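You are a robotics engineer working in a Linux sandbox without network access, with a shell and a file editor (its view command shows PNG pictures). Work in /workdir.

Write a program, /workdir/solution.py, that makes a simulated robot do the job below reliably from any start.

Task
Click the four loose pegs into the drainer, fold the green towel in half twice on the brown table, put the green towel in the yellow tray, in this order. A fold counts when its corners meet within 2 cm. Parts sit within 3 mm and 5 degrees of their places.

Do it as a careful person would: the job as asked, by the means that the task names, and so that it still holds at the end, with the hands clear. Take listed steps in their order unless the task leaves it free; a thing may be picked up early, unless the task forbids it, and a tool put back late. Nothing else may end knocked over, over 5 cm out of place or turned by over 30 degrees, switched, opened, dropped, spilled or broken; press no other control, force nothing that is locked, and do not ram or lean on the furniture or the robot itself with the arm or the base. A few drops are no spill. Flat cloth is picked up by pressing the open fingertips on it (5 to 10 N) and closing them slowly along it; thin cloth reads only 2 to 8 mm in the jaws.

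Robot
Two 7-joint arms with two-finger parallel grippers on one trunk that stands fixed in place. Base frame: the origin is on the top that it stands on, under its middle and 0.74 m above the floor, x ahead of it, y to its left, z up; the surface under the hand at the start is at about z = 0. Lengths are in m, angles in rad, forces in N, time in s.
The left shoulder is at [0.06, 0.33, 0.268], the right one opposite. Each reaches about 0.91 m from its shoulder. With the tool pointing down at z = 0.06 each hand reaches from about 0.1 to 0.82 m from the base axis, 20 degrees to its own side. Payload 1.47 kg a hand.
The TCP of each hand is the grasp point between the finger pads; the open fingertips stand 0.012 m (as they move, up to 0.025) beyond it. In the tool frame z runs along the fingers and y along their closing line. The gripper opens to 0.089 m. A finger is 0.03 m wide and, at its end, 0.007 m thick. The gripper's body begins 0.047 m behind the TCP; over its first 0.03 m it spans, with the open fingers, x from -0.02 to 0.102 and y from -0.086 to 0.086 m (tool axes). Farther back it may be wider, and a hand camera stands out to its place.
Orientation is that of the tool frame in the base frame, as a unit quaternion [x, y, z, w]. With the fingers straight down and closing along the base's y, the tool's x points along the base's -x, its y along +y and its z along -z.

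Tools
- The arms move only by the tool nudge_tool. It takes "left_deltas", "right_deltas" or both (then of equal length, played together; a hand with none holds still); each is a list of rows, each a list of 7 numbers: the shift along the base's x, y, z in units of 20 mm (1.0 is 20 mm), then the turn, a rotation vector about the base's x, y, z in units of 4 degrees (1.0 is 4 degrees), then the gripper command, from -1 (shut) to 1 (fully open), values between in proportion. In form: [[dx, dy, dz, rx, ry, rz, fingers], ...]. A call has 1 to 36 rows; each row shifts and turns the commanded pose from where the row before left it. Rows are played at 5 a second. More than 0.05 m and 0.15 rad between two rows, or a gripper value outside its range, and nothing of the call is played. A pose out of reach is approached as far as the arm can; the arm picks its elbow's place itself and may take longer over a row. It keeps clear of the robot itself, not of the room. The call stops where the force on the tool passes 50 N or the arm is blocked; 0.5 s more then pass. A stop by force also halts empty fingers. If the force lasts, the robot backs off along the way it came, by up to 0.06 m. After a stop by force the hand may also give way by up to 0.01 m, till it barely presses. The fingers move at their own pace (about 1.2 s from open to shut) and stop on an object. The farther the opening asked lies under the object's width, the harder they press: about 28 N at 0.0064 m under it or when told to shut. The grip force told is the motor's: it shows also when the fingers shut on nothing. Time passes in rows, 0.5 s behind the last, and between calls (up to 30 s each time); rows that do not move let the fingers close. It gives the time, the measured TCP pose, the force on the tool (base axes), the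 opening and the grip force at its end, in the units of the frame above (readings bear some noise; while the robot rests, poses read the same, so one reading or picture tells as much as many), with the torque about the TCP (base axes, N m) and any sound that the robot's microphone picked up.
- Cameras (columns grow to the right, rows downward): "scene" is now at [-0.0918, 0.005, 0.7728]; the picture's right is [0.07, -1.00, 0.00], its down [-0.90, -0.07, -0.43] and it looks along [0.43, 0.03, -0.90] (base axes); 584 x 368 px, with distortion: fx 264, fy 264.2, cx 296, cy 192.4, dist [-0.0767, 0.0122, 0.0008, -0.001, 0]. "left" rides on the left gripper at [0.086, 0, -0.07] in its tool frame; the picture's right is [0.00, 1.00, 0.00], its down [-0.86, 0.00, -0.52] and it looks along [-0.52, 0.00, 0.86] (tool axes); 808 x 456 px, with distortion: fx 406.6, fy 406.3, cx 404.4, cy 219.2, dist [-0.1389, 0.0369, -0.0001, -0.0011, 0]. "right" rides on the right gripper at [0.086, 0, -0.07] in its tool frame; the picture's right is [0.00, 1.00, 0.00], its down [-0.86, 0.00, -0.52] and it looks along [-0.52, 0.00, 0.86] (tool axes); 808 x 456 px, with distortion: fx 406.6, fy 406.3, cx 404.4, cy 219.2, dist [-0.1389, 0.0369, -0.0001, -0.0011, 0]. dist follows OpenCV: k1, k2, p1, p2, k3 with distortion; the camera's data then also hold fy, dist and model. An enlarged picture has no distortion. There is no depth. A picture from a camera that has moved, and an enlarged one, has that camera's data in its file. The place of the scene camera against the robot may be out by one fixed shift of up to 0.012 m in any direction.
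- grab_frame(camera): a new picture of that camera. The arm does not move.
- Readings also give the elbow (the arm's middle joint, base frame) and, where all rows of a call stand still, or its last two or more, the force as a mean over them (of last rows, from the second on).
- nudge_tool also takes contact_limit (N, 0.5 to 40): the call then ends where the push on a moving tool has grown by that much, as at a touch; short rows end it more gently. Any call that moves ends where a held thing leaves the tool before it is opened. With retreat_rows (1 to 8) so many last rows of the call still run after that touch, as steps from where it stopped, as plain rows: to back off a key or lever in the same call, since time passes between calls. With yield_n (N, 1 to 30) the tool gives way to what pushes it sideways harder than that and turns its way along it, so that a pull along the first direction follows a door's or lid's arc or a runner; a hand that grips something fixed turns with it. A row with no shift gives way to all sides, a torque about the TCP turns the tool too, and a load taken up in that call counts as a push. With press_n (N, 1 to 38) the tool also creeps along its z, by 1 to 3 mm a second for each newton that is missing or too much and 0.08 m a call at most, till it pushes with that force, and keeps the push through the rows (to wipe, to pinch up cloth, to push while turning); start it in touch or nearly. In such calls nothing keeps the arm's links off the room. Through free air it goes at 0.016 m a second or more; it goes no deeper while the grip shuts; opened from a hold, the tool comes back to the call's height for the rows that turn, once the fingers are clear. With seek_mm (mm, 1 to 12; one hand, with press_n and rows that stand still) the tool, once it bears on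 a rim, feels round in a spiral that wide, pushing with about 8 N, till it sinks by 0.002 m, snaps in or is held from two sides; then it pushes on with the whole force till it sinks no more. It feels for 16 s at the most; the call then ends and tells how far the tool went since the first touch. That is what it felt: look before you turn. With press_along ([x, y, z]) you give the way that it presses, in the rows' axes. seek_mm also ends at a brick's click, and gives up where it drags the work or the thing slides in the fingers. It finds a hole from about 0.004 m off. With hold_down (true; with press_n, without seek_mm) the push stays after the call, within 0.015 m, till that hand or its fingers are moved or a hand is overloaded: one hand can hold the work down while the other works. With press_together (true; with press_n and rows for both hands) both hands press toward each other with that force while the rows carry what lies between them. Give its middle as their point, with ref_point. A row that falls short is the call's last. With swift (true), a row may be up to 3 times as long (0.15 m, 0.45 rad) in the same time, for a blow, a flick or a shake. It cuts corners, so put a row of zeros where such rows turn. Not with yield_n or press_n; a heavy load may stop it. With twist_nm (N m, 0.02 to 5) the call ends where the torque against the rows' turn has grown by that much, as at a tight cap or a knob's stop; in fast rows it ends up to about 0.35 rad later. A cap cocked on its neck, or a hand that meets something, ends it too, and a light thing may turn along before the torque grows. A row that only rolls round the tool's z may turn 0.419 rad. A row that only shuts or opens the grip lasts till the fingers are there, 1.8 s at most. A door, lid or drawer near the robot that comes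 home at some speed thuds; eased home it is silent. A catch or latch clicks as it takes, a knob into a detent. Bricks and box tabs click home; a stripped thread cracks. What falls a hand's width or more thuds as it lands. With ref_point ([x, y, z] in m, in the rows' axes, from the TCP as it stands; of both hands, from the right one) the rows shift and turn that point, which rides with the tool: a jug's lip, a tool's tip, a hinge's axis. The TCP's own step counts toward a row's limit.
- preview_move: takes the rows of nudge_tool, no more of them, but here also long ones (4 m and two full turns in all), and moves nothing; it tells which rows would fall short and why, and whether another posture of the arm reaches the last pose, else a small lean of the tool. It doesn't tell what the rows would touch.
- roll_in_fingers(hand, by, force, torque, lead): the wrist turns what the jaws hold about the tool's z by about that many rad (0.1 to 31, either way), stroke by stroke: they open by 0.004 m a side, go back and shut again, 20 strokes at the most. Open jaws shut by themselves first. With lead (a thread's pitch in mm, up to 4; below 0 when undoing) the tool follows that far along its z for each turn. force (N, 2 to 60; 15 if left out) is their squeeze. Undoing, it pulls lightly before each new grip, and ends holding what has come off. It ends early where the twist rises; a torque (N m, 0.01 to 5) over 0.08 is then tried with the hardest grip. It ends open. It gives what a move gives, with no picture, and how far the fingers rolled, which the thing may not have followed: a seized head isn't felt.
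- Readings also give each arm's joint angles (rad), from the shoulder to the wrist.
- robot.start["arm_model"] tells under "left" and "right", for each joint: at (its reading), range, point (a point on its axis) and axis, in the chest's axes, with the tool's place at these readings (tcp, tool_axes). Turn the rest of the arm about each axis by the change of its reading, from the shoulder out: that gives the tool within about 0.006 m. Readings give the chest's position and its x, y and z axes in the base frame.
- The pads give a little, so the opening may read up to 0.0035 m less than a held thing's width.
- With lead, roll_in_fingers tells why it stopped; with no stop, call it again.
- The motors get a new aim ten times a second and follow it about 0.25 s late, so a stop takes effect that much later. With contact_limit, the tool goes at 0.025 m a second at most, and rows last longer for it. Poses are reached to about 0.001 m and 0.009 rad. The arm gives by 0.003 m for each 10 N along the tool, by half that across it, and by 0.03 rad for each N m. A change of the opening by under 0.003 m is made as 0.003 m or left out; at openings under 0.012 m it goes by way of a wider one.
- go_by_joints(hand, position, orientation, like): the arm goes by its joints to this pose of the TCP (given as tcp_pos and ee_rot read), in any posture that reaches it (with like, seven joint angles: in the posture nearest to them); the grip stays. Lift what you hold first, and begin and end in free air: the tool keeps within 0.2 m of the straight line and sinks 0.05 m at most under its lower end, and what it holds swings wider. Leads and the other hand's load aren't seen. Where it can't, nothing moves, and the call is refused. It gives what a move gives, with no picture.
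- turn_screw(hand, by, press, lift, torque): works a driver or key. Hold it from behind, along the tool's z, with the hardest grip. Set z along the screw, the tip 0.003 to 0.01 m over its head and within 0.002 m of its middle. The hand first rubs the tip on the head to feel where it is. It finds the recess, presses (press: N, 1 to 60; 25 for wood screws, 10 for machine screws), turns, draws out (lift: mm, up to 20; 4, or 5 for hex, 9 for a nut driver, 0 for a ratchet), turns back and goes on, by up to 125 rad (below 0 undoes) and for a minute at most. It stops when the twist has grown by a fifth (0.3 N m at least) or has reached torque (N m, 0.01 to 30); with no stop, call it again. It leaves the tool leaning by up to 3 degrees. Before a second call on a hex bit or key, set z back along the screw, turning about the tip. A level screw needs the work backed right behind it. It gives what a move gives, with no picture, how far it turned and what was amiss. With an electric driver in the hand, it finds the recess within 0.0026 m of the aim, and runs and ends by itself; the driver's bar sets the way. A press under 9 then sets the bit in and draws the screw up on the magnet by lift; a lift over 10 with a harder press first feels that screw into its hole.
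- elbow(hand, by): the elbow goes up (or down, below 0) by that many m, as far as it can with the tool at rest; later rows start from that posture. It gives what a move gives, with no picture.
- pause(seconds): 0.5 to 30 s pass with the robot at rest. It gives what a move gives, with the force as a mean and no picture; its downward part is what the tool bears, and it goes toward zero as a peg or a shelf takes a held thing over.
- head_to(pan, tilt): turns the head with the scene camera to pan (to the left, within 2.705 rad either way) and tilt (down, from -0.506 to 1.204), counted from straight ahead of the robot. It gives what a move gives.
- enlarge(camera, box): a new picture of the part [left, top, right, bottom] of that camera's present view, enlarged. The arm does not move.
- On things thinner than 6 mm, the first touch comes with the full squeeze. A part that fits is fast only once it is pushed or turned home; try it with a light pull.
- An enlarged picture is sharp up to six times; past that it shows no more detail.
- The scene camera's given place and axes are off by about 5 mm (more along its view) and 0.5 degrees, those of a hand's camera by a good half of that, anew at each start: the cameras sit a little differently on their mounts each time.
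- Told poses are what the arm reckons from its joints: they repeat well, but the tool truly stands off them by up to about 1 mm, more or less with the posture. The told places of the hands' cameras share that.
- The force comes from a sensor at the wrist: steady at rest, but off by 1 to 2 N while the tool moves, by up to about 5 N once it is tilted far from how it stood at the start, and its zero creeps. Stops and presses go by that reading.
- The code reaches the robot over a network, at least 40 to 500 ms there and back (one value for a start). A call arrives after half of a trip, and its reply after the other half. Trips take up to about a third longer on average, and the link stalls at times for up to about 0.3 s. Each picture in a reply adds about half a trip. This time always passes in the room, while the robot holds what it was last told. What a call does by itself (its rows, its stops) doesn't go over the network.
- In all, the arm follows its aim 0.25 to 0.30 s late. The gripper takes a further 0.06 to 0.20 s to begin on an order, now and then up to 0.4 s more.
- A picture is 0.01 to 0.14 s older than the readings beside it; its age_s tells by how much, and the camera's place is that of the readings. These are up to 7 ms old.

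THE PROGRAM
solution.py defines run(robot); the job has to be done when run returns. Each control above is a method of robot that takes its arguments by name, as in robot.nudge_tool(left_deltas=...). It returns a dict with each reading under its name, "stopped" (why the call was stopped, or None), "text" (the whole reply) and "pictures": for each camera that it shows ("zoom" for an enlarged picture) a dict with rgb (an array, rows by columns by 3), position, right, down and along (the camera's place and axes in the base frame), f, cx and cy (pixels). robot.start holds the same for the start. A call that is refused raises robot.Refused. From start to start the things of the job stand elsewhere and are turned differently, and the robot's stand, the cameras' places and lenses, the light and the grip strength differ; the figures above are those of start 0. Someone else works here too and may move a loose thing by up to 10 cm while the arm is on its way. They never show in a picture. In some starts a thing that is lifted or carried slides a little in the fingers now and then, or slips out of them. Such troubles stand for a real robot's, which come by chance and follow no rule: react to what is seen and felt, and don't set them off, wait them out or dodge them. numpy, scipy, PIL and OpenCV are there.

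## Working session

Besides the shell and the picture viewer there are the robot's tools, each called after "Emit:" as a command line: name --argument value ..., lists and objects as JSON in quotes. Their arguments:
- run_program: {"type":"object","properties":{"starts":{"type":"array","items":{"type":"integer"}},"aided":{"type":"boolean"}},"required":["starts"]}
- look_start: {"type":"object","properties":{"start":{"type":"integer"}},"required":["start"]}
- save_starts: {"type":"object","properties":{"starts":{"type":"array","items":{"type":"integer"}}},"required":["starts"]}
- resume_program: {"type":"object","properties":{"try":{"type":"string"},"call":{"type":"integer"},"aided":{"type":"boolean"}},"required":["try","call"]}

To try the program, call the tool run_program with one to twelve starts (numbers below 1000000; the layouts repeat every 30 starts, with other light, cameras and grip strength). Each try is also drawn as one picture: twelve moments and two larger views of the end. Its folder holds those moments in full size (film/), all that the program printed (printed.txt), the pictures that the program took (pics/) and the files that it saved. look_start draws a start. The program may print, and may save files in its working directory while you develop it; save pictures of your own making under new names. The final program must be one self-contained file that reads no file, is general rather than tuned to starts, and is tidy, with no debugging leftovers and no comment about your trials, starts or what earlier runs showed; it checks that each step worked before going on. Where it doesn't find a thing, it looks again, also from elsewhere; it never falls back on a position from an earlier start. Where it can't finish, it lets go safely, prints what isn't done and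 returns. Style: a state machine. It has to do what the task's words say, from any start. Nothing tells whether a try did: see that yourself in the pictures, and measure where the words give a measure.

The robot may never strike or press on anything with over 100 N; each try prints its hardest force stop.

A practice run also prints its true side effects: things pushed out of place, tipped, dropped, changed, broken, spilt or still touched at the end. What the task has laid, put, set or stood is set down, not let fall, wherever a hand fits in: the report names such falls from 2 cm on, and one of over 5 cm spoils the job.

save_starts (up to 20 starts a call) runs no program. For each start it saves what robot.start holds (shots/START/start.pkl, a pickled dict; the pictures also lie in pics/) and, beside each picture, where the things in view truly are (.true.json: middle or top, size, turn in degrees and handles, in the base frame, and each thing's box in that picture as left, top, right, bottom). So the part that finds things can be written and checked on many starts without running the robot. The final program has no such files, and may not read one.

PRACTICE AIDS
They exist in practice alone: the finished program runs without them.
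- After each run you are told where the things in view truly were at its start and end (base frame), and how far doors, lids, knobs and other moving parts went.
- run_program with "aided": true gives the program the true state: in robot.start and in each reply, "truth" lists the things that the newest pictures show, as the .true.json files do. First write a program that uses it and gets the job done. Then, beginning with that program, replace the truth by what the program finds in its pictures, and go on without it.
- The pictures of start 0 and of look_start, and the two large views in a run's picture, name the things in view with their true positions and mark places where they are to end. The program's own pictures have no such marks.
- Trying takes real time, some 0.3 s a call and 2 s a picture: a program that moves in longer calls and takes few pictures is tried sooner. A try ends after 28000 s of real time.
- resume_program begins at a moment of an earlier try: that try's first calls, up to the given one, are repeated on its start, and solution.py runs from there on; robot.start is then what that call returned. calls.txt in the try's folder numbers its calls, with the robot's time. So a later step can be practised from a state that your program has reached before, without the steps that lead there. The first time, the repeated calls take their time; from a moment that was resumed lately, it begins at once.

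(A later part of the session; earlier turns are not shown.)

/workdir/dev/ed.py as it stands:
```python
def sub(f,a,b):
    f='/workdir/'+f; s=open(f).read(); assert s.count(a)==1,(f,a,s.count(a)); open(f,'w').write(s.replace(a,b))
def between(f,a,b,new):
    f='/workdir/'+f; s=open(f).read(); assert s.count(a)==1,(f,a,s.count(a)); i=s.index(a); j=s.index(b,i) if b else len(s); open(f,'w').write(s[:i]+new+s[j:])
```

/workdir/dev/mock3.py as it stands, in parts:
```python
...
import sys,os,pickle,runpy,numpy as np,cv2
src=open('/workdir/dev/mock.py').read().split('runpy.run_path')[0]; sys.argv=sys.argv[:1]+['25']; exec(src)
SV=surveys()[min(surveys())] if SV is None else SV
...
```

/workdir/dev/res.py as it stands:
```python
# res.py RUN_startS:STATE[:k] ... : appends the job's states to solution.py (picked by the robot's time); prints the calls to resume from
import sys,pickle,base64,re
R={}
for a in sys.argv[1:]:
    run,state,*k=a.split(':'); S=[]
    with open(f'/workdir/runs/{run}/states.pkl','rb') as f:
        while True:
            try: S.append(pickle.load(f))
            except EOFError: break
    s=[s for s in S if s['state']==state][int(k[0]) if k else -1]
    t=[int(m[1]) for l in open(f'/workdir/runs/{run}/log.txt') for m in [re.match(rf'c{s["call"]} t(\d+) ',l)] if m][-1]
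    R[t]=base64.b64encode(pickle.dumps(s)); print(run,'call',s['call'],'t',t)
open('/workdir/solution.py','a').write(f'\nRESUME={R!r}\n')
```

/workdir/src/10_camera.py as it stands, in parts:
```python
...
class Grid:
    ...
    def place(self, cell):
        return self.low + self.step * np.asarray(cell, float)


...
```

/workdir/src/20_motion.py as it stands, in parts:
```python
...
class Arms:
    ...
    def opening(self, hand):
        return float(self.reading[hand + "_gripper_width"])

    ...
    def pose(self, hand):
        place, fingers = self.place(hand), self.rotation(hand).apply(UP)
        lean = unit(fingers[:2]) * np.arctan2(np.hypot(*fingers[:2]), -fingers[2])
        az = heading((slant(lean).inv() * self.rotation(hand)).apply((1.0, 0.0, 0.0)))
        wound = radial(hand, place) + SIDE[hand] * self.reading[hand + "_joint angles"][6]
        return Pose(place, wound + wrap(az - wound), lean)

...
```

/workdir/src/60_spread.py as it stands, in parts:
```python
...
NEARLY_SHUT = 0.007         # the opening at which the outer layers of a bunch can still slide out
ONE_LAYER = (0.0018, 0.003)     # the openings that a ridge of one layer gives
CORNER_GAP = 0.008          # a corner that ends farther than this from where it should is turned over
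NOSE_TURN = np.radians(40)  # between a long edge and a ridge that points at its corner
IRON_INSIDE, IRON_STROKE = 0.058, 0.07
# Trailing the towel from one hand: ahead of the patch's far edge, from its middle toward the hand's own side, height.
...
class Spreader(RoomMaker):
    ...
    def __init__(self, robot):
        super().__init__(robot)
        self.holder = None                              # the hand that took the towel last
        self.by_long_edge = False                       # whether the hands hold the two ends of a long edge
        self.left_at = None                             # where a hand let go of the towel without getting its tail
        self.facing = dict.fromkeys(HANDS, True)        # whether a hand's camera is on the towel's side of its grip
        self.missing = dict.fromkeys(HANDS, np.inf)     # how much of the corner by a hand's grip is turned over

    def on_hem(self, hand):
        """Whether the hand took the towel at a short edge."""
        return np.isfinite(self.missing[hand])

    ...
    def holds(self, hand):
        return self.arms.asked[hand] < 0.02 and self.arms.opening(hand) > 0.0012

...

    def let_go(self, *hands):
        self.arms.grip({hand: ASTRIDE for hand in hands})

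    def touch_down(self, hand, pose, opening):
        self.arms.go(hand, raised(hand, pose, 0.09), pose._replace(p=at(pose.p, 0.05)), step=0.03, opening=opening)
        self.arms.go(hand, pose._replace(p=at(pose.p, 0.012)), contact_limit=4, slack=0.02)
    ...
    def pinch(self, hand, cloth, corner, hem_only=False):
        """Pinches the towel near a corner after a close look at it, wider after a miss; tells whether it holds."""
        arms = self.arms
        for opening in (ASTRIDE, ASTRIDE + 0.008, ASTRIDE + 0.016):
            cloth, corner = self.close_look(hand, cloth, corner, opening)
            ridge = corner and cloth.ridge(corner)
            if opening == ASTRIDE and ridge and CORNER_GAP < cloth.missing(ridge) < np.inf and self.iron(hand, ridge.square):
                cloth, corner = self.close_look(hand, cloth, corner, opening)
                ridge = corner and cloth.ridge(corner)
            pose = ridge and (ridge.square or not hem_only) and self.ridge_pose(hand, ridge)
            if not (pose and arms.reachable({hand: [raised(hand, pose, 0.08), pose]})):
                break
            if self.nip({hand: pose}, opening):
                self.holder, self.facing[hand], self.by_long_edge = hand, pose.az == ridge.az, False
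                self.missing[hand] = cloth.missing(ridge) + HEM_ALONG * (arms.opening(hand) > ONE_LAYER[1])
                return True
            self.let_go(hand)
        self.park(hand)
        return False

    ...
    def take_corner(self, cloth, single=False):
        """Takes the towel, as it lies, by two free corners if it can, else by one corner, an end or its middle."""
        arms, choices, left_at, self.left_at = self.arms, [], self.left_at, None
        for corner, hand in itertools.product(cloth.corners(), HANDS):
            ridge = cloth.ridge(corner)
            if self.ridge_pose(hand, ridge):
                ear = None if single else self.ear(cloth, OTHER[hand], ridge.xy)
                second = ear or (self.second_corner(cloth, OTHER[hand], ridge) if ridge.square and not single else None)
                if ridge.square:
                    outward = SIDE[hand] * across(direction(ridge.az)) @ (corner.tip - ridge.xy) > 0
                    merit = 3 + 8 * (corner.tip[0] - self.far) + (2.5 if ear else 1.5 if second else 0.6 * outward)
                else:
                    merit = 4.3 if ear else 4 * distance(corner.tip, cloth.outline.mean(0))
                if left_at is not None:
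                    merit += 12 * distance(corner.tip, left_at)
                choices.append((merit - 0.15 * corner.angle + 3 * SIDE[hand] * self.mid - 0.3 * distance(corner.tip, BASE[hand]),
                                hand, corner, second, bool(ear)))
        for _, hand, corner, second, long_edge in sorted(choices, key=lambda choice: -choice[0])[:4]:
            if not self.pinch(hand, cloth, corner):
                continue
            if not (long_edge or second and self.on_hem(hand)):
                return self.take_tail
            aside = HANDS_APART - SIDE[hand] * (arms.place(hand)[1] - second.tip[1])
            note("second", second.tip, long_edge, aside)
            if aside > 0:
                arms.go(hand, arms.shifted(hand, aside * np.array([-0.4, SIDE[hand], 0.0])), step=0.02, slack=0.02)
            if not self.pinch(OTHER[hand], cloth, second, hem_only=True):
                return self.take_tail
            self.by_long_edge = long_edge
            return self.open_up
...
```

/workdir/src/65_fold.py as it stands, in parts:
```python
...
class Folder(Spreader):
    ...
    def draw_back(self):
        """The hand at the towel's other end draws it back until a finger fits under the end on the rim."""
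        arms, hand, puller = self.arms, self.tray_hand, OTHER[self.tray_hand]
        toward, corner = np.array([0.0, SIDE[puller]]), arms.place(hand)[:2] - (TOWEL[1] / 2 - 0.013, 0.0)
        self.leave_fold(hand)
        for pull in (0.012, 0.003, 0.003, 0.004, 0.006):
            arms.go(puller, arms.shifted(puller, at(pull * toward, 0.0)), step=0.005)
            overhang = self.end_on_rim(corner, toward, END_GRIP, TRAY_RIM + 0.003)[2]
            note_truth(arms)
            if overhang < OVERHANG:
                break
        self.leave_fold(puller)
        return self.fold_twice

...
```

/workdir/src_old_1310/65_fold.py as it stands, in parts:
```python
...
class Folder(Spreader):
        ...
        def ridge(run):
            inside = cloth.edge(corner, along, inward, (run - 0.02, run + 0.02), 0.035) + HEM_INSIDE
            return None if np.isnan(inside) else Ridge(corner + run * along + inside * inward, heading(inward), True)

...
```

```bash
cd /workdir && cat > /tmp/e7.py <<'E'
import sys; sys.path.insert(0,'/workdir/dev')
from ed import *
f='src/65_fold.py'
sub(f,"for pull in (0.012, 0.003, 0.003, 0.004, 0.006):","for pull in (0.004, 0.003, 0.003, 0.003, 0.003, 0.004, 0.006):")
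f='src/60_spread.py'
sub(f,'''ONE_LAYER = (0.0018, 0.003)     # the openings that a ridge of one layer gives
''','''ONE_LAYER = (0.0018, 0.003)     # the openings that a ridge of one layer gives
BUNCH = 0.005               # a wider opening means a bunch, which stays twisted for as long as it is held
HEAP_AREA = 0.03            # a towel that covers less than this has nothing but bunches to be taken by
''')
sub(f,'''        self.left_at = None                             # where a hand let go of the towel without getting its tail
''','''        self.left_at = None                             # where a hand let go of a part that is best not taken again
''')
sub(f,'''    def let_go(self, *hands):
''','''    def let_go(self, *hands):
        for hand in hands:
            if self.holds(hand) and self.arms.opening(hand) > BUNCH:
                self.left_at = self.arms.place(hand)[:2]
''')
sub(f,'''                self.holder, self.facing[hand], self.by_long_edge = hand, pose.az == ridge.az, False
''','''                self.holder, self.facing[hand], self.by_long_edge, self.left_at = hand, pose.az == ridge.az, False, None
''')
sub(f,'''        arms, choices, left_at, self.left_at = self.arms, [], self.left_at, None
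''','''        arms, choices, left_at = self.arms, [], self.left_at
''')
sub(f,'''            if not (long_edge or second and self.on_hem(hand)):
''','''            if arms.opening(hand) > BUNCH and cloth.area > HEAP_AREA and left_at is None:
                self.let_go(hand)
                return self.size_up
            if not (long_edge and arms.opening(hand) < BUNCH or second and self.on_hem(hand)):
''')
E
python /tmp/e7.py; sed -n 1,150p src/10_camera.py
```

```text
# ---------------------------------------------------------------- cameras
CAMERA_PLACE = np.array([0.086, 0.0, -0.07])
CAMERA_AXES = np.array([[0.0, 1.0, 0.0], [-0.8564, 0.0, -0.5163], [-0.5163, 0.0, 0.8564]])
MOUNT_SPREAD = np.array([0.0016, 0.0016, 0.004, 0.004, 0.004, 0.004])
# Edges of a fully open finger as its camera sees them (tool axes), with the number of points taken on each.
FINGER_EDGES = (((0.015, 0.0521, -0.002), (0.015, 0.0521, 0.0087), 8),
                ((0.015, 0.0511, 0.0107), (0.015, 0.0481, 0.0107), 4),
                ((0.011, 0.0445, 0.0105), (-0.011, 0.0445, 0.0105), 10),
                ((-0.0145, 0.0445, 0.0065), (-0.0145, 0.0445, -0.016), 10))


class View:
    """A picture with its camera's geometry; shift and turn (base axes) correct the told place and axes."""

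    def __init__(self, picture, shift=0.0, turn=np.eye(3)):
        self.rgb = np.ascontiguousarray(picture["rgb"], np.uint8)
        self.shift, self.turn = shift, turn
        self.axes = np.array([picture[key] for key in ("right", "down", "along")], float) @ turn.T
        self.position = np.array(picture["position"], float) + shift
        self.focal = np.array([picture["f"], picture.get("fy", picture["f"])], float)
        self.centre = np.array([picture["cx"], picture["cy"]], float)
        self.dist = np.array(picture.get("dist", np.zeros(5)), float)
        self.size = np.array(self.rgb.shape[1::-1])

    def _distort(self, xy):
        k1, k2, p1, p2, k3 = self.dist
        x, y = xy[..., 0], xy[..., 1]
        r2 = np.minimum(x * x + y * y, 3.0)
        gain = 1 + r2 * (k1 + r2 * (k2 + r2 * k3))
        return np.stack([x * gain + 2 * p1 * x * y + p2 * (r2 + 2 * x * x),
                         y * gain + p1 * (r2 + 2 * y * y) + 2 * p2 * x * y], -1)

    def project_local(self, local):
        depth = np.maximum(local[..., 2:], 1e-4)
        return self._distort(local[..., :2] / depth) * self.focal + self.centre

    def project(self, points):
        return self.project_local((np.asarray(points, float) - self.position) @ self.axes.T)

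    def rays(self, pixels):
        seen = (np.asarray(pixels, float) - self.centre) / self.focal
        xy = seen.copy()
        for _ in range(12):
            xy += seen - self._distort(xy)
        return np.concatenate([xy, np.ones_like(xy[..., :1])], -1) @ self.axes

    def on_level(self, pixels, z=0.0):
        """Where the pixels' rays meet the level z, as x and y."""
        rays = self.rays(pixels)
        return self.position[:2] + rays[..., :2] * (z - self.position[2]) / np.minimum(rays[..., 2:], -1e-3)

    def shows(self, pixels, margin=0.0):
        return np.all((pixels >= margin) & (pixels <= self.size - 1 - margin), -1)

    def sample(self, image, points, outside=0.0):
        return sample(image, self.project(points), outside)

    @cached_property
    def colours(self):
        """Red, green and blue, lightly smoothed."""
        return cv2.split(cv2.GaussianBlur(self.rgb.astype(np.float32), (0, 0), 0.8))

    @cached_property
    def edge_tensor(self):
        tones = [16 * np.sqrt(plane + 4) for plane in self.colours]
        du = [cv2.Sobel(plane, -1, 1, 0, scale=0.125) for plane in tones]
        dv = [cv2.Sobel(plane, -1, 0, 1, scale=0.125) for plane in tones]
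        return cv2.merge([sum(a * b for a, b in zip(*pair)) for pair in ((du, du), (du, dv), (dv, dv))])

    def edge_match(self, points, tangents):
        """From -1 to 1 for each point of an outline: how well the picture shows an edge that runs its way."""
        pixels = self.project(points)
        run = self.project(points + 1e-3 * tangents) - pixels
        u, v = np.moveaxis(run / (np.linalg.norm(run, axis=-1, keepdims=True) + 1e-9), -1, 0)
        uu, uv, vv = np.moveaxis(sample(self.edge_tensor, pixels), -1, 0)
        along = np.maximum(uu * u * u + 2 * uv * u * v + vv * v * v, 0)
        over, along = np.sqrt(np.maximum(uu + vv - along, 0)), np.sqrt(along)
        return (over - along) / (over + along + 7.0)


def hand_view(picture, tcp, mount):
    """A hand camera's picture, tied to the TCP's reading; mount corrects the camera in its own axes."""
    told = View(picture)
    place = tcp + (CAMERA_AXES @ CAMERA_PLACE + mount[:3]) @ told.axes
    return View(picture, place - told.position, Rotation.from_rotvec(mount[3:] @ told.axes).as_matrix())


def find_mount(view):
    """How a hand's camera truly sits, from the outline of its open fingers; None if that is not clear."""
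    starts, ways, sides = (np.array(part) for part in zip(*[
        ((np.add(a, share * np.subtract(b, a))) * (1, side, 1), np.subtract(b, a) * (1, side, 1), side)
        for side in (-1, 1) for a, b, count in FINGER_EDGES for share in np.linspace(0, 1, count)]))

    def project(points, scaled):
        mount = scaled * MOUNT_SPREAD
        local = (points - CAMERA_PLACE) @ CAMERA_AXES.T - mount[:3]
        return view.project_local(local @ Rotation.from_rotvec(mount[3:]).as_matrix())

    pixels = project(starts, np.zeros(6))
    tangents = project(starts + 0.01 * ways, np.zeros(6)) - pixels
    normals = tangents[:, ::-1] * (-1, 1) * (sides / np.linalg.norm(tangents, axis=1))[:, None]
    grey = cv2.GaussianBlur(view.rgb.mean(2).astype(np.float32), (0, 0), 1.0)

    def rise(image, places):
        return sample(image, places + normals) - sample(image, places - normals)

    shifts = np.array(list(itertools.product(range(-30, 31), repeat=2)))[:, None]
    votes = np.clip(rise(np.log(grey + 25), pixels + shifts), -0.1, 0.15)
    for side in (-1, 1):
        pixels[sides == side] += shifts[votes[:, sides == side].sum(1).argmax(), 0]
    steps = np.arange(-4, 4.01, 0.1)[:, None] * np.ones(len(pixels))
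    for _ in range(3):
        rises = rise(grey, pixels + steps[..., None] * normals)
        edges = pixels + np.average(steps, 0, np.maximum(rises - 0.5 * rises.max(0), 1e-9))[:, None] * normals
        clear = rises.max(0) > 3
        fit = optimize.least_squares(lambda m: np.r_[((project(starts, m) - edges) * normals).sum(1)[clear] / 0.6, m],
                                     np.zeros(6), loss="soft_l1")
        pixels = project(starts, fit.x)
    good = np.sum(np.abs(fit.fun[:-6]) < 1.5) > 0.62 * len(clear) and np.abs(fit.x).max() < 4.5
    return fit.x * MOUNT_SPREAD if good else None


def sample(image, pixels, outside=0.0):
    """Bilinear values of an image at any array of pixels."""
    flat = np.clip(pixels, -1e4, 1e4).reshape(-1, 2).astype(np.float32)
    count = len(flat)
    flat = np.resize(flat, (-(-count // 1024), 1024, 2))
    values = cv2.remap(image, flat, None, cv2.INTER_LINEAR, borderValue=(outside,) * 4)
    return values.reshape((-1,) + image.shape[2:])[:count].reshape(pixels.shape[:-1] + image.shape[2:])


class Grid:
    """A map of part of the table: columns run along x, rows along y."""

    def __init__(self, low, high, step):
        self.low, self.step = np.array(low, float), step
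        counts = np.ceil((np.array(high) - self.low) / step).astype(int) + 1
        self.xy = self.low + step * np.stack(np.meshgrid(np.arange(counts[0]), np.arange(counts[1])), -1)
        self.shape = self.xy.shape[:2]

    def level(self, z):
        return np.concatenate([self.xy, np.full(self.shape + (1,), z)], -1)

    def cell(self, xy):
        return (np.asarray(xy, float) - self.low) / self.step

    def place(self, cell):
        return self.low + self.step * np.asarray(cell, float)
```

```bash
cd /workdir && wc -l src/* && cat dev/build.py && cat dev/c.sh && cat dev/x_cloth.py && cat dev/rec.py
```

```text
    63 src/00_head.py
   164 src/10_camera.py
   247 src/20_motion.py
   204 src/30_things.py
   178 src/40_towel.py
    57 src/50_job.py
   195 src/55_pegs.py
   143 src/58_room.py
   341 src/60_spread.py
   294 src/65_fold.py
    67 src/90_run.py
  1953 total
import glob,sys,os
# build.py [extra files...] : concatenates src/*.py (+ extras) into solution.py ; --only N keeps files with prefix < N
args=sys.argv[1:]; lim=100; out='/workdir/solution.py'
if args and args[0]=='--only': lim=int(args[1]); args=args[2:]
if args and args[0]=='--out': out=args[1]; args=args[2:]
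fs=[f for f in sorted(glob.glob('/workdir/src/*.py')) if int(os.path.basename(f)[:2])<lim]+args
open(out,'w').write('\n\n'.join(open(f).read().rstrip('\n')+'\n' for f in fs))
cd /workdir; python dev/build.py dev/rec.py dev/x_cloth.py $X; python dev/res.py $R >/dev/null; [ -n "$1" ] && echo "$1" >> solution.py; python -m py_compile solution.py
import time as _tm, traceback, base64; _t0=_tm.time()
RESUME=None; FORCE_REGRIP=False; P=dict(); TIME_LIMIT=640; STOP_AT=()
def _plain(v): return ('Box',tuple(v)) if isinstance(v,Box) else ('State',v.__name__) if callable(v) else v
class Dev(Job):
    def trace(self,state):
        note('state',state.__name__,int(_tm.time()-_t0))
        d={k:_plain(v) for k,v in self.__dict__.items() if k not in('arms','head_view')}
        with open('states.pkl','ab') as f: _pk.dump(dict(call=_n[2],state=state.__name__,job=d,mount=self.arms.mount,asked=dict(self.arms.asked)),f)
        if state.__name__ in('put_down','clear_peg_hand'): self.arms.look('scene'); note_truth(self.arms)
        if state.__name__ in STOP_AT: raise SystemExit
    def restore(self):
        s=_pk.loads(base64.b64decode(RESUME[min(RESUME,key=lambda t:abs(t-self.arms.reading['t']))])); _n[2]=s['call']
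        self.__dict__.update({k:Box(*v[1]) if isinstance(v,tuple) and v[0]=='Box' else getattr(self,v[1]) if isinstance(v,tuple) and v[0]=='State' else v for k,v in s['job'].items()})
        self.arms.mount,self.arms.asked=s['mount'],s['asked']
        self.arms.call('pause',seconds=.5); self.head_view=self.arms.look('scene'); return getattr(self,s['state'])
DEAF=0.0
def run(robot):
    rng=np.random.default_rng(int(robot.start['pictures']['scene']['rgb'].sum()) if not RESUME else 0); P['deaf']=rng.random()<DEAF
    j=Dev(robot)
    try: j.work(j.restore() if RESUME else j.begin)
    except SystemExit: pass
    except Exception: note(traceback.format_exc())
# development recorder: note() log + every view pickled
import pickle as _pk, os as _os
_log=open('log.txt','w'); _n=[0,0.0,0]; _el=open('elbows.txt','w')
def _fmt(x):
    if isinstance(x,(float,np.floating)): return f'{x:.4g}'
    if isinstance(x,np.ndarray): return np.array2string(x,precision=4,suppress_small=True,separator=',',max_line_width=999).replace(' ','').replace('\n','')
    if isinstance(x,(tuple,list)): return '('+' '.join(_fmt(y) for y in x)+')'
    if isinstance(x,dict): return '{'+' '.join(f'{k}:{_fmt(y)}' for k,y in x.items())+'}'
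    return str(x)
def note(*a): print(f'c{_n[2]} t{_n[1]:.0f} v{_n[0]}',*map(_fmt,a),file=_log,flush=True)
_call=Arms.call
def _rec_call(self,control,**kw):
    _n[2]+=1
    r=_call(self,control,**kw); _n[1]=r.get('t',_n[1])
    if 'left_elbow' in r: print(_n[2],control,*(_fmt(np.round(np.array(r[h+k]),2)) for h in HANDS for k in('_tcp_pos','_elbow','_joint angles')),file=_el,flush=True)
    if r.get('heard') and control!='x': note('heard',r['heard'])
    if r.get('stopped') and 'as much as' not in r['stopped']: note('stopped',r['stopped'])
    if control in('grab_frame','enlarge'):
        _n[0]+=1; cam=kw['camera']; pic=dict(list(r['pictures'].values())[0]); pic['rgb']=cv2.imencode('.jpg',np.ascontiguousarray(pic['rgb']),[cv2.IMWRITE_JPEG_QUALITY,97,cv2.IMWRITE_JPEG_SAMPLING_FACTOR,cv2.IMWRITE_JPEG_SAMPLING_FACTOR_444])[1]
        with open('views.pkl','ab') as f: _pk.dump(dict(n=_n[0],call=_n[2],cam=cam,zoom=control=='enlarge',pic=pic,mount=self.mount.get(cam),tcp={h:self.place(h) for h in HANDS},pose={h:tuple(self.pose(h)) for h in HANDS},w={h:self.opening(h) for h in HANDS},truth=r.get('truth')),f)
    return r
Arms.call=_rec_call
def own_corners(arms):
    return _last.get('own')
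_last={}
_call2=Arms.call
def _truth_call(self,control,**kw):
    r=_call2(self,control,**kw)
    for t in r.get('truth') or []:
        if 'own_corners' in t and control in('grab_frame','enlarge'): _last['own']=np.array(t['own_corners']); _last['t']=t
    return r
Arms.call=_truth_call
def note_truth(arms):
    if 'own' in _last: note('  TRUTH',_last['own'],'open',_last['t'].get('lies_open'),'top',_last['t'].get('top_z'),'tcp',[arms.place(h) for h in HANDS])
def true_near(corner):
    if corner is None or 'own' not in _last: return ''
    d=np.linalg.norm(_last['own'][:,:2]-corner.tip,axis=1); return f'true#{d.argmin()} {d.min()*1000:.0f}mm z{_last["own"][d.argmin(),2]:.3f}'
import time as _tm; _t0=_tm.time()
```

```bash
cd /workdir && cat src/00_head.py src/10_camera.py src/20_motion.py
```

```text
"""Click four pegs into the drainer, spread and fold the towel twice, and lay it in the tray."""
import contextlib
import itertools
from collections import namedtuple
from functools import cached_property

import cv2
import numpy as np
from scipy import ndimage, optimize
from scipy.spatial.transform import Rotation

# ---------------------------------------------------------------- the robot (m, rad)
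HANDS = ("left", "right")
SIDE = {"left": 1.0, "right": -1.0}
OTHER = {"left": "right", "right": "left"}
BASE = {hand: np.array([0.06, 0.33 * SIDE[hand]]) for hand in HANDS}
SHOULDER_Z = 0.268
WRIST_BACK, WRIST_ASIDE = 0.247, 0.076      # the wrist's middle, from the TCP
WRIST_RANGE = (0.21, 0.615)                 # its comfortable distances from the shoulder
UPPER_ARM, FOREARM = 0.298, 0.351
SHOULDER_ZERO, ELBOW_ZERO = 0.177, 3.541    # the upper arm's slant and the elbow's angle when their joints read zero
ELBOW_BACK, ELBOW_ASIDE = 0.14, 0.06        # how far the elbow may go behind the shoulder, and outside it
MAX_OPENING = 0.089
TIPS = 0.025                                # the shut fingertips stand this far beyond the TCP
ROW_SHIFT, ROW_TURN, MAX_ROWS = 0.02, np.radians(4.0), 36
UP = np.array([0.0, 0.0, 1.0])


class Setback(Exception):
    """A step did not work; the state machine looks again and decides how to go on."""


class Slipped(Setback):
    """What was held has left the fingers."""


def wrap(angle):
    return (angle + np.pi) % (2 * np.pi) - np.pi


def unit(vector):
    return np.asarray(vector, float) / np.maximum(np.linalg.norm(vector, axis=-1, keepdims=True), 1e-9)


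def heading(vector):
    return np.arctan2(vector[1], vector[0])


def direction(angle):
    return np.stack([np.cos(angle), np.sin(angle)], -1)


def across(vector):
    return np.asarray(vector)[..., 1::-1] * (-1.0, 1.0)


def at(xy, z):
    xy = np.asarray(xy, float)[..., :2]
    return np.concatenate([xy, np.broadcast_to(z, xy.shape[:-1])[..., None]], -1)


def distance(a, b):
    return float(np.linalg.norm(np.asarray(a, float) - np.asarray(b, float)))
# ---------------------------------------------------------------- cameras
CAMERA_PLACE = np.array([0.086, 0.0, -0.07])
CAMERA_AXES = np.array([[0.0, 1.0, 0.0], [-0.8564, 0.0, -0.5163], [-0.5163, 0.0, 0.8564]])
MOUNT_SPREAD = np.array([0.0016, 0.0016, 0.004, 0.004, 0.004, 0.004])
# Edges of a fully open finger as its camera sees them (tool axes), with the number of points taken on each.
FINGER_EDGES = (((0.015, 0.0521, -0.002), (0.015, 0.0521, 0.0087), 8),
                ((0.015, 0.0511, 0.0107), (0.015, 0.0481, 0.0107), 4),
                ((0.011, 0.0445, 0.0105), (-0.011, 0.0445, 0.0105), 10),
                ((-0.0145, 0.0445, 0.0065), (-0.0145, 0.0445, -0.016), 10))


class View:
    """A picture with its camera's geometry; shift and turn (base axes) correct the told place and axes."""

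    def __init__(self, picture, shift=0.0, turn=np.eye(3)):
        self.rgb = np.ascontiguousarray(picture["rgb"], np.uint8)
        self.shift, self.turn = shift, turn
        self.axes = np.array([picture[key] for key in ("right", "down", "along")], float) @ turn.T
        self.position = np.array(picture["position"], float) + shift
        self.focal = np.array([picture["f"], picture.get("fy", picture["f"])], float)
        self.centre = np.array([picture["cx"], picture["cy"]], float)
        self.dist = np.array(picture.get("dist", np.zeros(5)), float)
        self.size = np.array(self.rgb.shape[1::-1])

    def _distort(self, xy):
        k1, k2, p1, p2, k3 = self.dist
        x, y = xy[..., 0], xy[..., 1]
        r2 = np.minimum(x * x + y * y, 3.0)
        gain = 1 + r2 * (k1 + r2 * (k2 + r2 * k3))
        return np.stack([x * gain + 2 * p1 * x * y + p2 * (r2 + 2 * x * x),
                         y * gain + p1 * (r2 + 2 * y * y) + 2 * p2 * x * y], -1)

    def project_local(self, local):
        depth = np.maximum(local[..., 2:], 1e-4)
        return self._distort(local[..., :2] / depth) * self.focal + self.centre

    def project(self, points):
        return self.project_local((np.asarray(points, float) - self.position) @ self.axes.T)

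    def rays(self, pixels):
        seen = (np.asarray(pixels, float) - self.centre) / self.focal
        xy = seen.copy()
        for _ in range(12):
            xy += seen - self._distort(xy)
        return np.concatenate([xy, np.ones_like(xy[..., :1])], -1) @ self.axes

    def on_level(self, pixels, z=0.0):
        """Where the pixels' rays meet the level z, as x and y."""
        rays = self.rays(pixels)
        return self.position[:2] + rays[..., :2] * (z - self.position[2]) / np.minimum(rays[..., 2:], -1e-3)

    def shows(self, pixels, margin=0.0):
        return np.all((pixels >= margin) & (pixels <= self.size - 1 - margin), -1)

    def sample(self, image, points, outside=0.0):
        return sample(image, self.project(points), outside)

    @cached_property
    def colours(self):
        """Red, green and blue, lightly smoothed."""
        return cv2.split(cv2.GaussianBlur(self.rgb.astype(np.float32), (0, 0), 0.8))

    @cached_property
    def edge_tensor(self):
        tones = [16 * np.sqrt(plane + 4) for plane in self.colours]
        du = [cv2.Sobel(plane, -1, 1, 0, scale=0.125) for plane in tones]
        dv = [cv2.Sobel(plane, -1, 0, 1, scale=0.125) for plane in tones]
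        return cv2.merge([sum(a * b for a, b in zip(*pair)) for pair in ((du, du), (du, dv), (dv, dv))])

    def edge_match(self, points, tangents):
        """From -1 to 1 for each point of an outline: how well the picture shows an edge that runs its way."""
        pixels = self.project(points)
        run = self.project(points + 1e-3 * tangents) - pixels
        u, v = np.moveaxis(run / (np.linalg.norm(run, axis=-1, keepdims=True) + 1e-9), -1, 0)
        uu, uv, vv = np.moveaxis(sample(self.edge_tensor, pixels), -1, 0)
        along = np.maximum(uu * u * u + 2 * uv * u * v + vv * v * v, 0)
        over, along = np.sqrt(np.maximum(uu + vv - along, 0)), np.sqrt(along)
        return (over - along) / (over + along + 7.0)


def hand_view(picture, tcp, mount):
    """A hand camera's picture, tied to the TCP's reading; mount corrects the camera in its own axes."""
    told = View(picture)
    place = tcp + (CAMERA_AXES @ CAMERA_PLACE + mount[:3]) @ told.axes
    return View(picture, place - told.position, Rotation.from_rotvec(mount[3:] @ told.axes).as_matrix())


def find_mount(view):
    """How a hand's camera truly sits, from the outline of its open fingers; None if that is not clear."""
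    starts, ways, sides = (np.array(part) for part in zip(*[
        ((np.add(a, share * np.subtract(b, a))) * (1, side, 1), np.subtract(b, a) * (1, side, 1), side)
        for side in (-1, 1) for a, b, count in FINGER_EDGES for share in np.linspace(0, 1, count)]))

    def project(points, scaled):
        mount = scaled * MOUNT_SPREAD
        local = (points - CAMERA_PLACE) @ CAMERA_AXES.T - mount[:3]
        return view.project_local(local @ Rotation.from_rotvec(mount[3:]).as_matrix())

    pixels = project(starts, np.zeros(6))
    tangents = project(starts + 0.01 * ways, np.zeros(6)) - pixels
    normals = tangents[:, ::-1] * (-1, 1) * (sides / np.linalg.norm(tangents, axis=1))[:, None]
    grey = cv2.GaussianBlur(view.rgb.mean(2).astype(np.float32), (0, 0), 1.0)

    def rise(image, places):
        return sample(image, places + normals) - sample(image, places - normals)

    shifts = np.array(list(itertools.product(range(-30, 31), repeat=2)))[:, None]
    votes = np.clip(rise(np.log(grey + 25), pixels + shifts), -0.1, 0.15)
    for side in (-1, 1):
        pixels[sides == side] += shifts[votes[:, sides == side].sum(1).argmax(), 0]
    steps = np.arange(-4, 4.01, 0.1)[:, None] * np.ones(len(pixels))
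    for _ in range(3):
        rises = rise(grey, pixels + steps[..., None] * normals)
        edges = pixels + np.average(steps, 0, np.maximum(rises - 0.5 * rises.max(0), 1e-9))[:, None] * normals
        clear = rises.max(0) > 3
        fit = optimize.least_squares(lambda m: np.r_[((project(starts, m) - edges) * normals).sum(1)[clear] / 0.6, m],
                                     np.zeros(6), loss="soft_l1")
        pixels = project(starts, fit.x)
    good = np.sum(np.abs(fit.fun[:-6]) < 1.5) > 0.62 * len(clear) and np.abs(fit.x).max() < 4.5
    return fit.x * MOUNT_SPREAD if good else None


def sample(image, pixels, outside=0.0):
    """Bilinear values of an image at any array of pixels."""
    flat = np.clip(pixels, -1e4, 1e4).reshape(-1, 2).astype(np.float32)
    count = len(flat)
    flat = np.resize(flat, (-(-count // 1024), 1024, 2))
    values = cv2.remap(image, flat, None, cv2.INTER_LINEAR, borderValue=(outside,) * 4)
    return values.reshape((-1,) + image.shape[2:])[:count].reshape(pixels.shape[:-1] + image.shape[2:])


class Grid:
    """A map of part of the table: columns run along x, rows along y."""

    def __init__(self, low, high, step):
        self.low, self.step = np.array(low, float), step
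        counts = np.ceil((np.array(high) - self.low) / step).astype(int) + 1
        self.xy = self.low + step * np.stack(np.meshgrid(np.arange(counts[0]), np.arange(counts[1])), -1)
        self.shape = self.xy.shape[:2]

    def level(self, z):
        return np.concatenate([self.xy, np.full(self.shape + (1,), z)], -1)

    def cell(self, xy):
        return (np.asarray(xy, float) - self.low) / self.step

    def place(self, cell):
        return self.low + self.step * np.asarray(cell, float)


def climb(score, start, steps, rounds=4, reach=2):
    """Maximises score (of an array of parameter sets) on ever finer grids; gives the parameters and their score."""
    best, steps = np.array(start, float), np.array(steps, float)
    for _ in range(rounds):
        trials = best + steps * np.array(list(itertools.product(range(-reach, reach + 1), repeat=len(best))))
        scores = score(trials)
        best, steps, reach = trials[scores.argmax()], steps / 2, min(reach, 2)
    return best, float(scores.max())


def peaks(values, radius, count):
    """Cells (column, row) of the highest local maxima of a map."""
    rows, columns = np.nonzero((values == ndimage.maximum_filter(values, 2 * radius + 1)) & (values > 0))
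    return np.stack([columns, rows], 1)[np.argsort(-values[rows, columns])[:count]]
# ---------------------------------------------------------------- moving the arms
class Pose(namedtuple("Pose", "p az lean", defaults=(np.zeros(2),))):
    """The TCP's place; az: where the hand's camera side points; lean: where to and how far the fingers slant."""

    def rotation(self):
        return slant(self.lean) * Rotation.from_euler("yz", [np.pi, self.az - np.pi])


def slant(lean):
    return Rotation.from_rotvec(at(-across(lean), 0.0))


def radial(hand, point):
    """Direction from the arm's base to a point."""
    return heading(np.asarray(point)[:2] - BASE[hand])


def arm_shape(hand, place, lean):
    """With the elbow up and the tool leaning outward: the wrist's distance from the shoulder, the upper arm's slant."""
    out = distance(place[:2], BASE[hand]) - WRIST_BACK * np.sin(lean) - WRIST_ASIDE * np.cos(lean)
    up = place[2] - SHOULDER_Z + WRIST_BACK * np.cos(lean) - WRIST_ASIDE * np.sin(lean)
    wrist = np.hypot(out, up)
    return wrist, np.arctan2(out, up) - angle_between(UPPER_ARM, wrist, FOREARM)


def angle_between(a, b, opposite):
    """The angle between two sides of a triangle."""
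    return np.arccos(np.clip((a ** 2 + b ** 2 - opposite ** 2) / (2 * a * b), -1, 1))


def lean_needed(hand, place):
    """The least outward lean (inward below zero) that keeps the wrist well within reach and the elbow off walls."""
    leans = np.radians(sorted(range(-44, 61, 2), key=abs))
    wrist, upper_arm = arm_shape(hand, place, leans)
    allowed = ELBOW_ASIDE / max(-SIDE[hand] * np.sin(radial(hand, place)), ELBOW_ASIDE / ELBOW_BACK)
    too_far_back = np.maximum(-UPPER_ARM * np.sin(upper_arm) - allowed, 0)
    return leans[np.argmin(np.abs(wrist - np.clip(wrist, *WRIST_RANGE)) + too_far_back)]


def easy(hand, place, az=None):
    """A pose at that place, as upright as the arm's reach allows; unless told, the camera points outward."""
    place, outward = np.asarray(place, float), radial(hand, place)
    return Pose(place, outward if az is None else az, lean_needed(hand, place) * direction(outward))


def raised(hand, pose, z):
    """The pose at another height, leaning as much more as the arm needs there."""
    return Pose(at(pose.p, z), pose.az, pose.lean + easy(hand, at(pose.p, z)).lean)


def unwound(hand, pose):
    """The same pose, its azimuth counted so that the last joint never has to pass its stop."""
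    outward = radial(hand, pose.p)
    return pose._replace(az=outward + wrap(pose.az - outward))


def blend(a, b, share):
    return Pose(*(x + (y - x) * share for x, y in zip(a, b)))


def swing(hand, start, end, count=None):
    """Poses that lead from start to end round the arm's own base instead of across it."""
    first, turn = radial(hand, start.p), wrap(radial(hand, end.p) - radial(hand, start.p))
    count = count or int(abs(turn) / 0.45) + 1
    end, poses = unwound(hand, end), []
    for share in np.arange(1, count + 1) / count:
        reach = np.interp(share, (0, 1), [distance(pose.p[:2], BASE[hand]) for pose in (start, end)])
        pose = blend(start, end, share)
        poses.append(pose._replace(p=at(BASE[hand] + reach * direction(first + share * turn), pose.p[2])))
    return poses


class Arms:
    """The robot's controls, with the newest readings kept."""

    def __init__(self, robot):
        self.robot = robot
        self.reading = robot.start
        self.heard = ""
        self.mount = {hand: np.zeros(6) for hand in HANDS}
        self.asked = {hand: 0.0 if self.squeeze(hand) > 3 else self.opening(hand) for hand in HANDS}

    def call(self, control, **arguments):
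        try:
            reply = getattr(self.robot, control)(**arguments)
        except self.robot.Refused as refusal:
            raise Setback(f"{control} was refused: {refusal}") from None
        if "left_tcp_pos" in reply:
            self.reading = reply
        self.heard += str(reply.get("heard", ""))
        return reply

    # readings
    def place(self, hand):
        return np.array(self.reading[hand + "_tcp_pos"], float)

    def rotation(self, hand):
        return Rotation.from_quat(self.reading[hand + "_ee_rot"])

    def force(self, hand):
        return np.array(self.reading[hand + "_ft_force"], float)

    def opening(self, hand):
        return float(self.reading[hand + "_gripper_width"])

    def squeeze(self, hand):
        return float(self.reading[hand + "_grasp_force"])

    def pose(self, hand):
        place, fingers = self.place(hand), self.rotation(hand).apply(UP)
        lean = unit(fingers[:2]) * np.arctan2(np.hypot(*fingers[:2]), -fingers[2])
        az = heading((slant(lean).inv() * self.rotation(hand)).apply((1.0, 0.0, 0.0)))
        wound = radial(hand, place) + SIDE[hand] * self.reading[hand + "_joint angles"][6]
        return Pose(place, wound + wrap(az - wound), lean)

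    # pictures
    def picture(self, camera):
        return self.call("grab_frame", camera=camera)["pictures"][camera]

    def look(self, camera):
        picture = self.picture(camera)
        return hand_view(picture, self.place(camera), self.mount[camera]) if camera in HANDS else View(picture)

    def enlarge(self, camera, view, points, margin):
        """An enlarged picture of the part of the present view that holds the points."""
        pixels = view.project(points)
        low = np.clip(pixels.min(0) - margin, 0, view.size - 24)
        high = np.clip(pixels.max(0) + margin, low + 20, view.size - 1)
        reply = self.call("enlarge", camera=camera, box=[int(v) for v in (*low, *high)])
        return View(reply["pictures"]["zoom"], view.shift, view.turn)

    # moves
    def _rows(self, ways, step):
        """Rows that take each hand through its poses, all hands in step."""
        tracks = {hand: [self.pose(hand)] for hand in ways}
        for stage in zip(*ways.values()):
            legs = {hand: (tracks[hand][-1], unwound(hand, pose)) for hand, pose in zip(ways, stage)}
            length = max(max(distance(a.p, b.p) / step, np.hypot(b.az - a.az, distance(a.lean, b.lean)) / (3.2 * step))
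                         for a, b in legs.values())
            count = max(1, int(np.ceil(length - 0.02)))
            for hand, (a, b) in legs.items():
                tracks[hand] += [blend(a, b, k / count) for k in range(1, count + 1)]
        rows = {}
        for hand, track in tracks.items():
            turns = [self.rotation(hand)] + [pose.rotation() for pose in track[1:]]
            fingers = self.fingers(self.asked[hand])
            rows[hand] = [[*((b.p - a.p) / ROW_SHIFT), *((s * r.inv()).as_rotvec() / ROW_TURN), fingers]
                          for a, b, r, s in zip(track, track[1:], turns, turns[1:])]
        return rows

    @staticmethod
    def fingers(opening):
        return float(np.clip(2 * opening / MAX_OPENING - 1, -1, 1))

    def play(self, rows, **options):
        """Plays rows; tells whether they ended at a touch that was asked for."""
        for first in range(0, len(next(iter(rows.values()))), MAX_ROWS):
            part = {hand + "_deltas": np.array(part[first:first + MAX_ROWS], float).tolist()
                    for hand, part in rows.items()}
            reply = self.call("nudge_tool", **part, **options)
            if reply["stopped"]:
                if "as much as was asked" in reply["stopped"]:
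                    return True
                raise (Slipped if "left the tool" in reply["stopped"] else Setback)(reply["stopped"])
        return False

    def travel(self, ways, step=0.045, openings=None, slack=0.004, **options):
        """Moves one or both hands through lists of poses; tells whether a touch ended the move."""
        self.asked.update(openings or {})
        for _ in range(2):
            if self.play(self._rows(ways, step), **options):
                return True
            ways = {hand: way[-1:] for hand, way in ways.items() if distance(self.place(hand), way[-1].p) > slack}
            if not ways:
                return False
        raise Setback(f"the {' and '.join(ways)} hand fell short of its aim")

    def go(self, hand, *poses, opening=None, **options):
        return self.travel({hand: poses}, openings=None if opening is None else {hand: opening}, **options)

    def swing_to(self, hand, pose, *then, **options):
        return self.go(hand, *swing(hand, self.pose(hand), pose), *then, **options)

    def press(self, hand, force, rows, shift=(0.0, 0.0)):
        """Pushes straight down with that force, meanwhile shifting sideways."""
        row = [*(np.asarray(shift) / rows / ROW_SHIFT), 0, 0, 0, 0, self.fingers(self.asked[hand])]
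        self.play({hand: [row] * rows}, press_n=force, press_along=[0, 0, -1])

    def shifted(self, hand, shift):
        pose = self.pose(hand)
        return pose._replace(p=pose.p + np.asarray(shift, float))

    def grip(self, openings):
        self.asked.update(openings)
        for _ in range(2):
            with contextlib.suppress(Slipped):
                return self.play({hand: [[0] * 6 + [self.fingers(opening)]] for hand, opening in openings.items()})

    def ease_fingers(self, towards, widths, **options):
        """Takes the fingers slowly through these openings; the finger on the side toward stays where it is."""
        self.asked.update({hand: widths[-1] for hand in towards})
        with contextlib.suppress(Slipped):
            self.play({hand: [[*(toward * (before - width) / 2 / ROW_SHIFT), 0, 0, 0, 0, self.fingers(width)]
                              for before, width in zip([widths[0], *widths], widths)]
                       for hand, toward in towards.items()}, **options)

    def steer(self, hand, steps, **options):
        """Plays one row for each pair of a pose and an opening."""
        poses = [self.pose(hand)] + [unwound(hand, pose) for pose, _ in steps]
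        turns = [self.rotation(hand)] + [pose.rotation() for pose in poses[1:]]
        self.asked[hand] = steps[-1][1]
        with contextlib.suppress(Slipped):
            self.play({hand: [[*((b.p - a.p) / ROW_SHIFT), *((s * r.inv()).as_rotvec() / ROW_TURN), self.fingers(opening)]
                              for a, b, r, s, (_, opening) in zip(poses, poses[1:], turns, turns[1:], steps)]},
                      **options)

    def raise_elbows(self):
        """Brings an elbow that has drifted to the side, where there may be a wall, back over its arm."""
        for hand in HANDS:
            elbow = self.reading[hand + "_elbow"][:2] - BASE[hand]
            aside = across(direction(radial(hand, self.place(hand)))) @ elbow
            if abs(aside) > (0.03 if SIDE[hand] * elbow[1] > 0.055 else 0.08):
                was, tcp = np.array(self.reading[hand + "_elbow"]), self.place(hand)
                self.call("elbow", hand=hand, by=0.25)
                note("elbow", hand, aside, was, np.array(self.reading[hand + "_elbow"]), self.place(hand) - tcp)

    def reachable(self, ways):
        """Asks the robot whether the hands can go through these poses from where they are."""
        rows = self._rows(ways, 0.3)
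        try:
            reply = self.call("preview_move", **{hand + "_deltas": np.array(part).tolist() for hand, part in rows.items()})
        except Setback:
            return False
        return "fall short" not in reply["text"]

    def take_posture(self, hand, pose):
        """Goes to a pose by the joints, into the posture with the elbow straight up."""
        outward = radial(hand, pose.p)
        lean = pose.lean @ direction(outward)
        wrist, upper_arm = arm_shape(hand, pose.p, lean)
        shoulder, elbow = upper_arm - SHOULDER_ZERO, ELBOW_ZERO - angle_between(UPPER_ARM, FOREARM, wrist)
        like = [-SIDE[hand] * outward, shoulder, 0.0, elbow, 0.0, np.pi - shoulder - elbow - lean,
                SIDE[hand] * wrap(pose.az - outward)]
        reply = self.call("go_by_joints", hand=hand, position=pose.p.tolist(),
                          orientation=pose.rotation().as_quat().tolist(), like=like)
        if reply["stopped"]:
            raise Setback(reply["stopped"])
```

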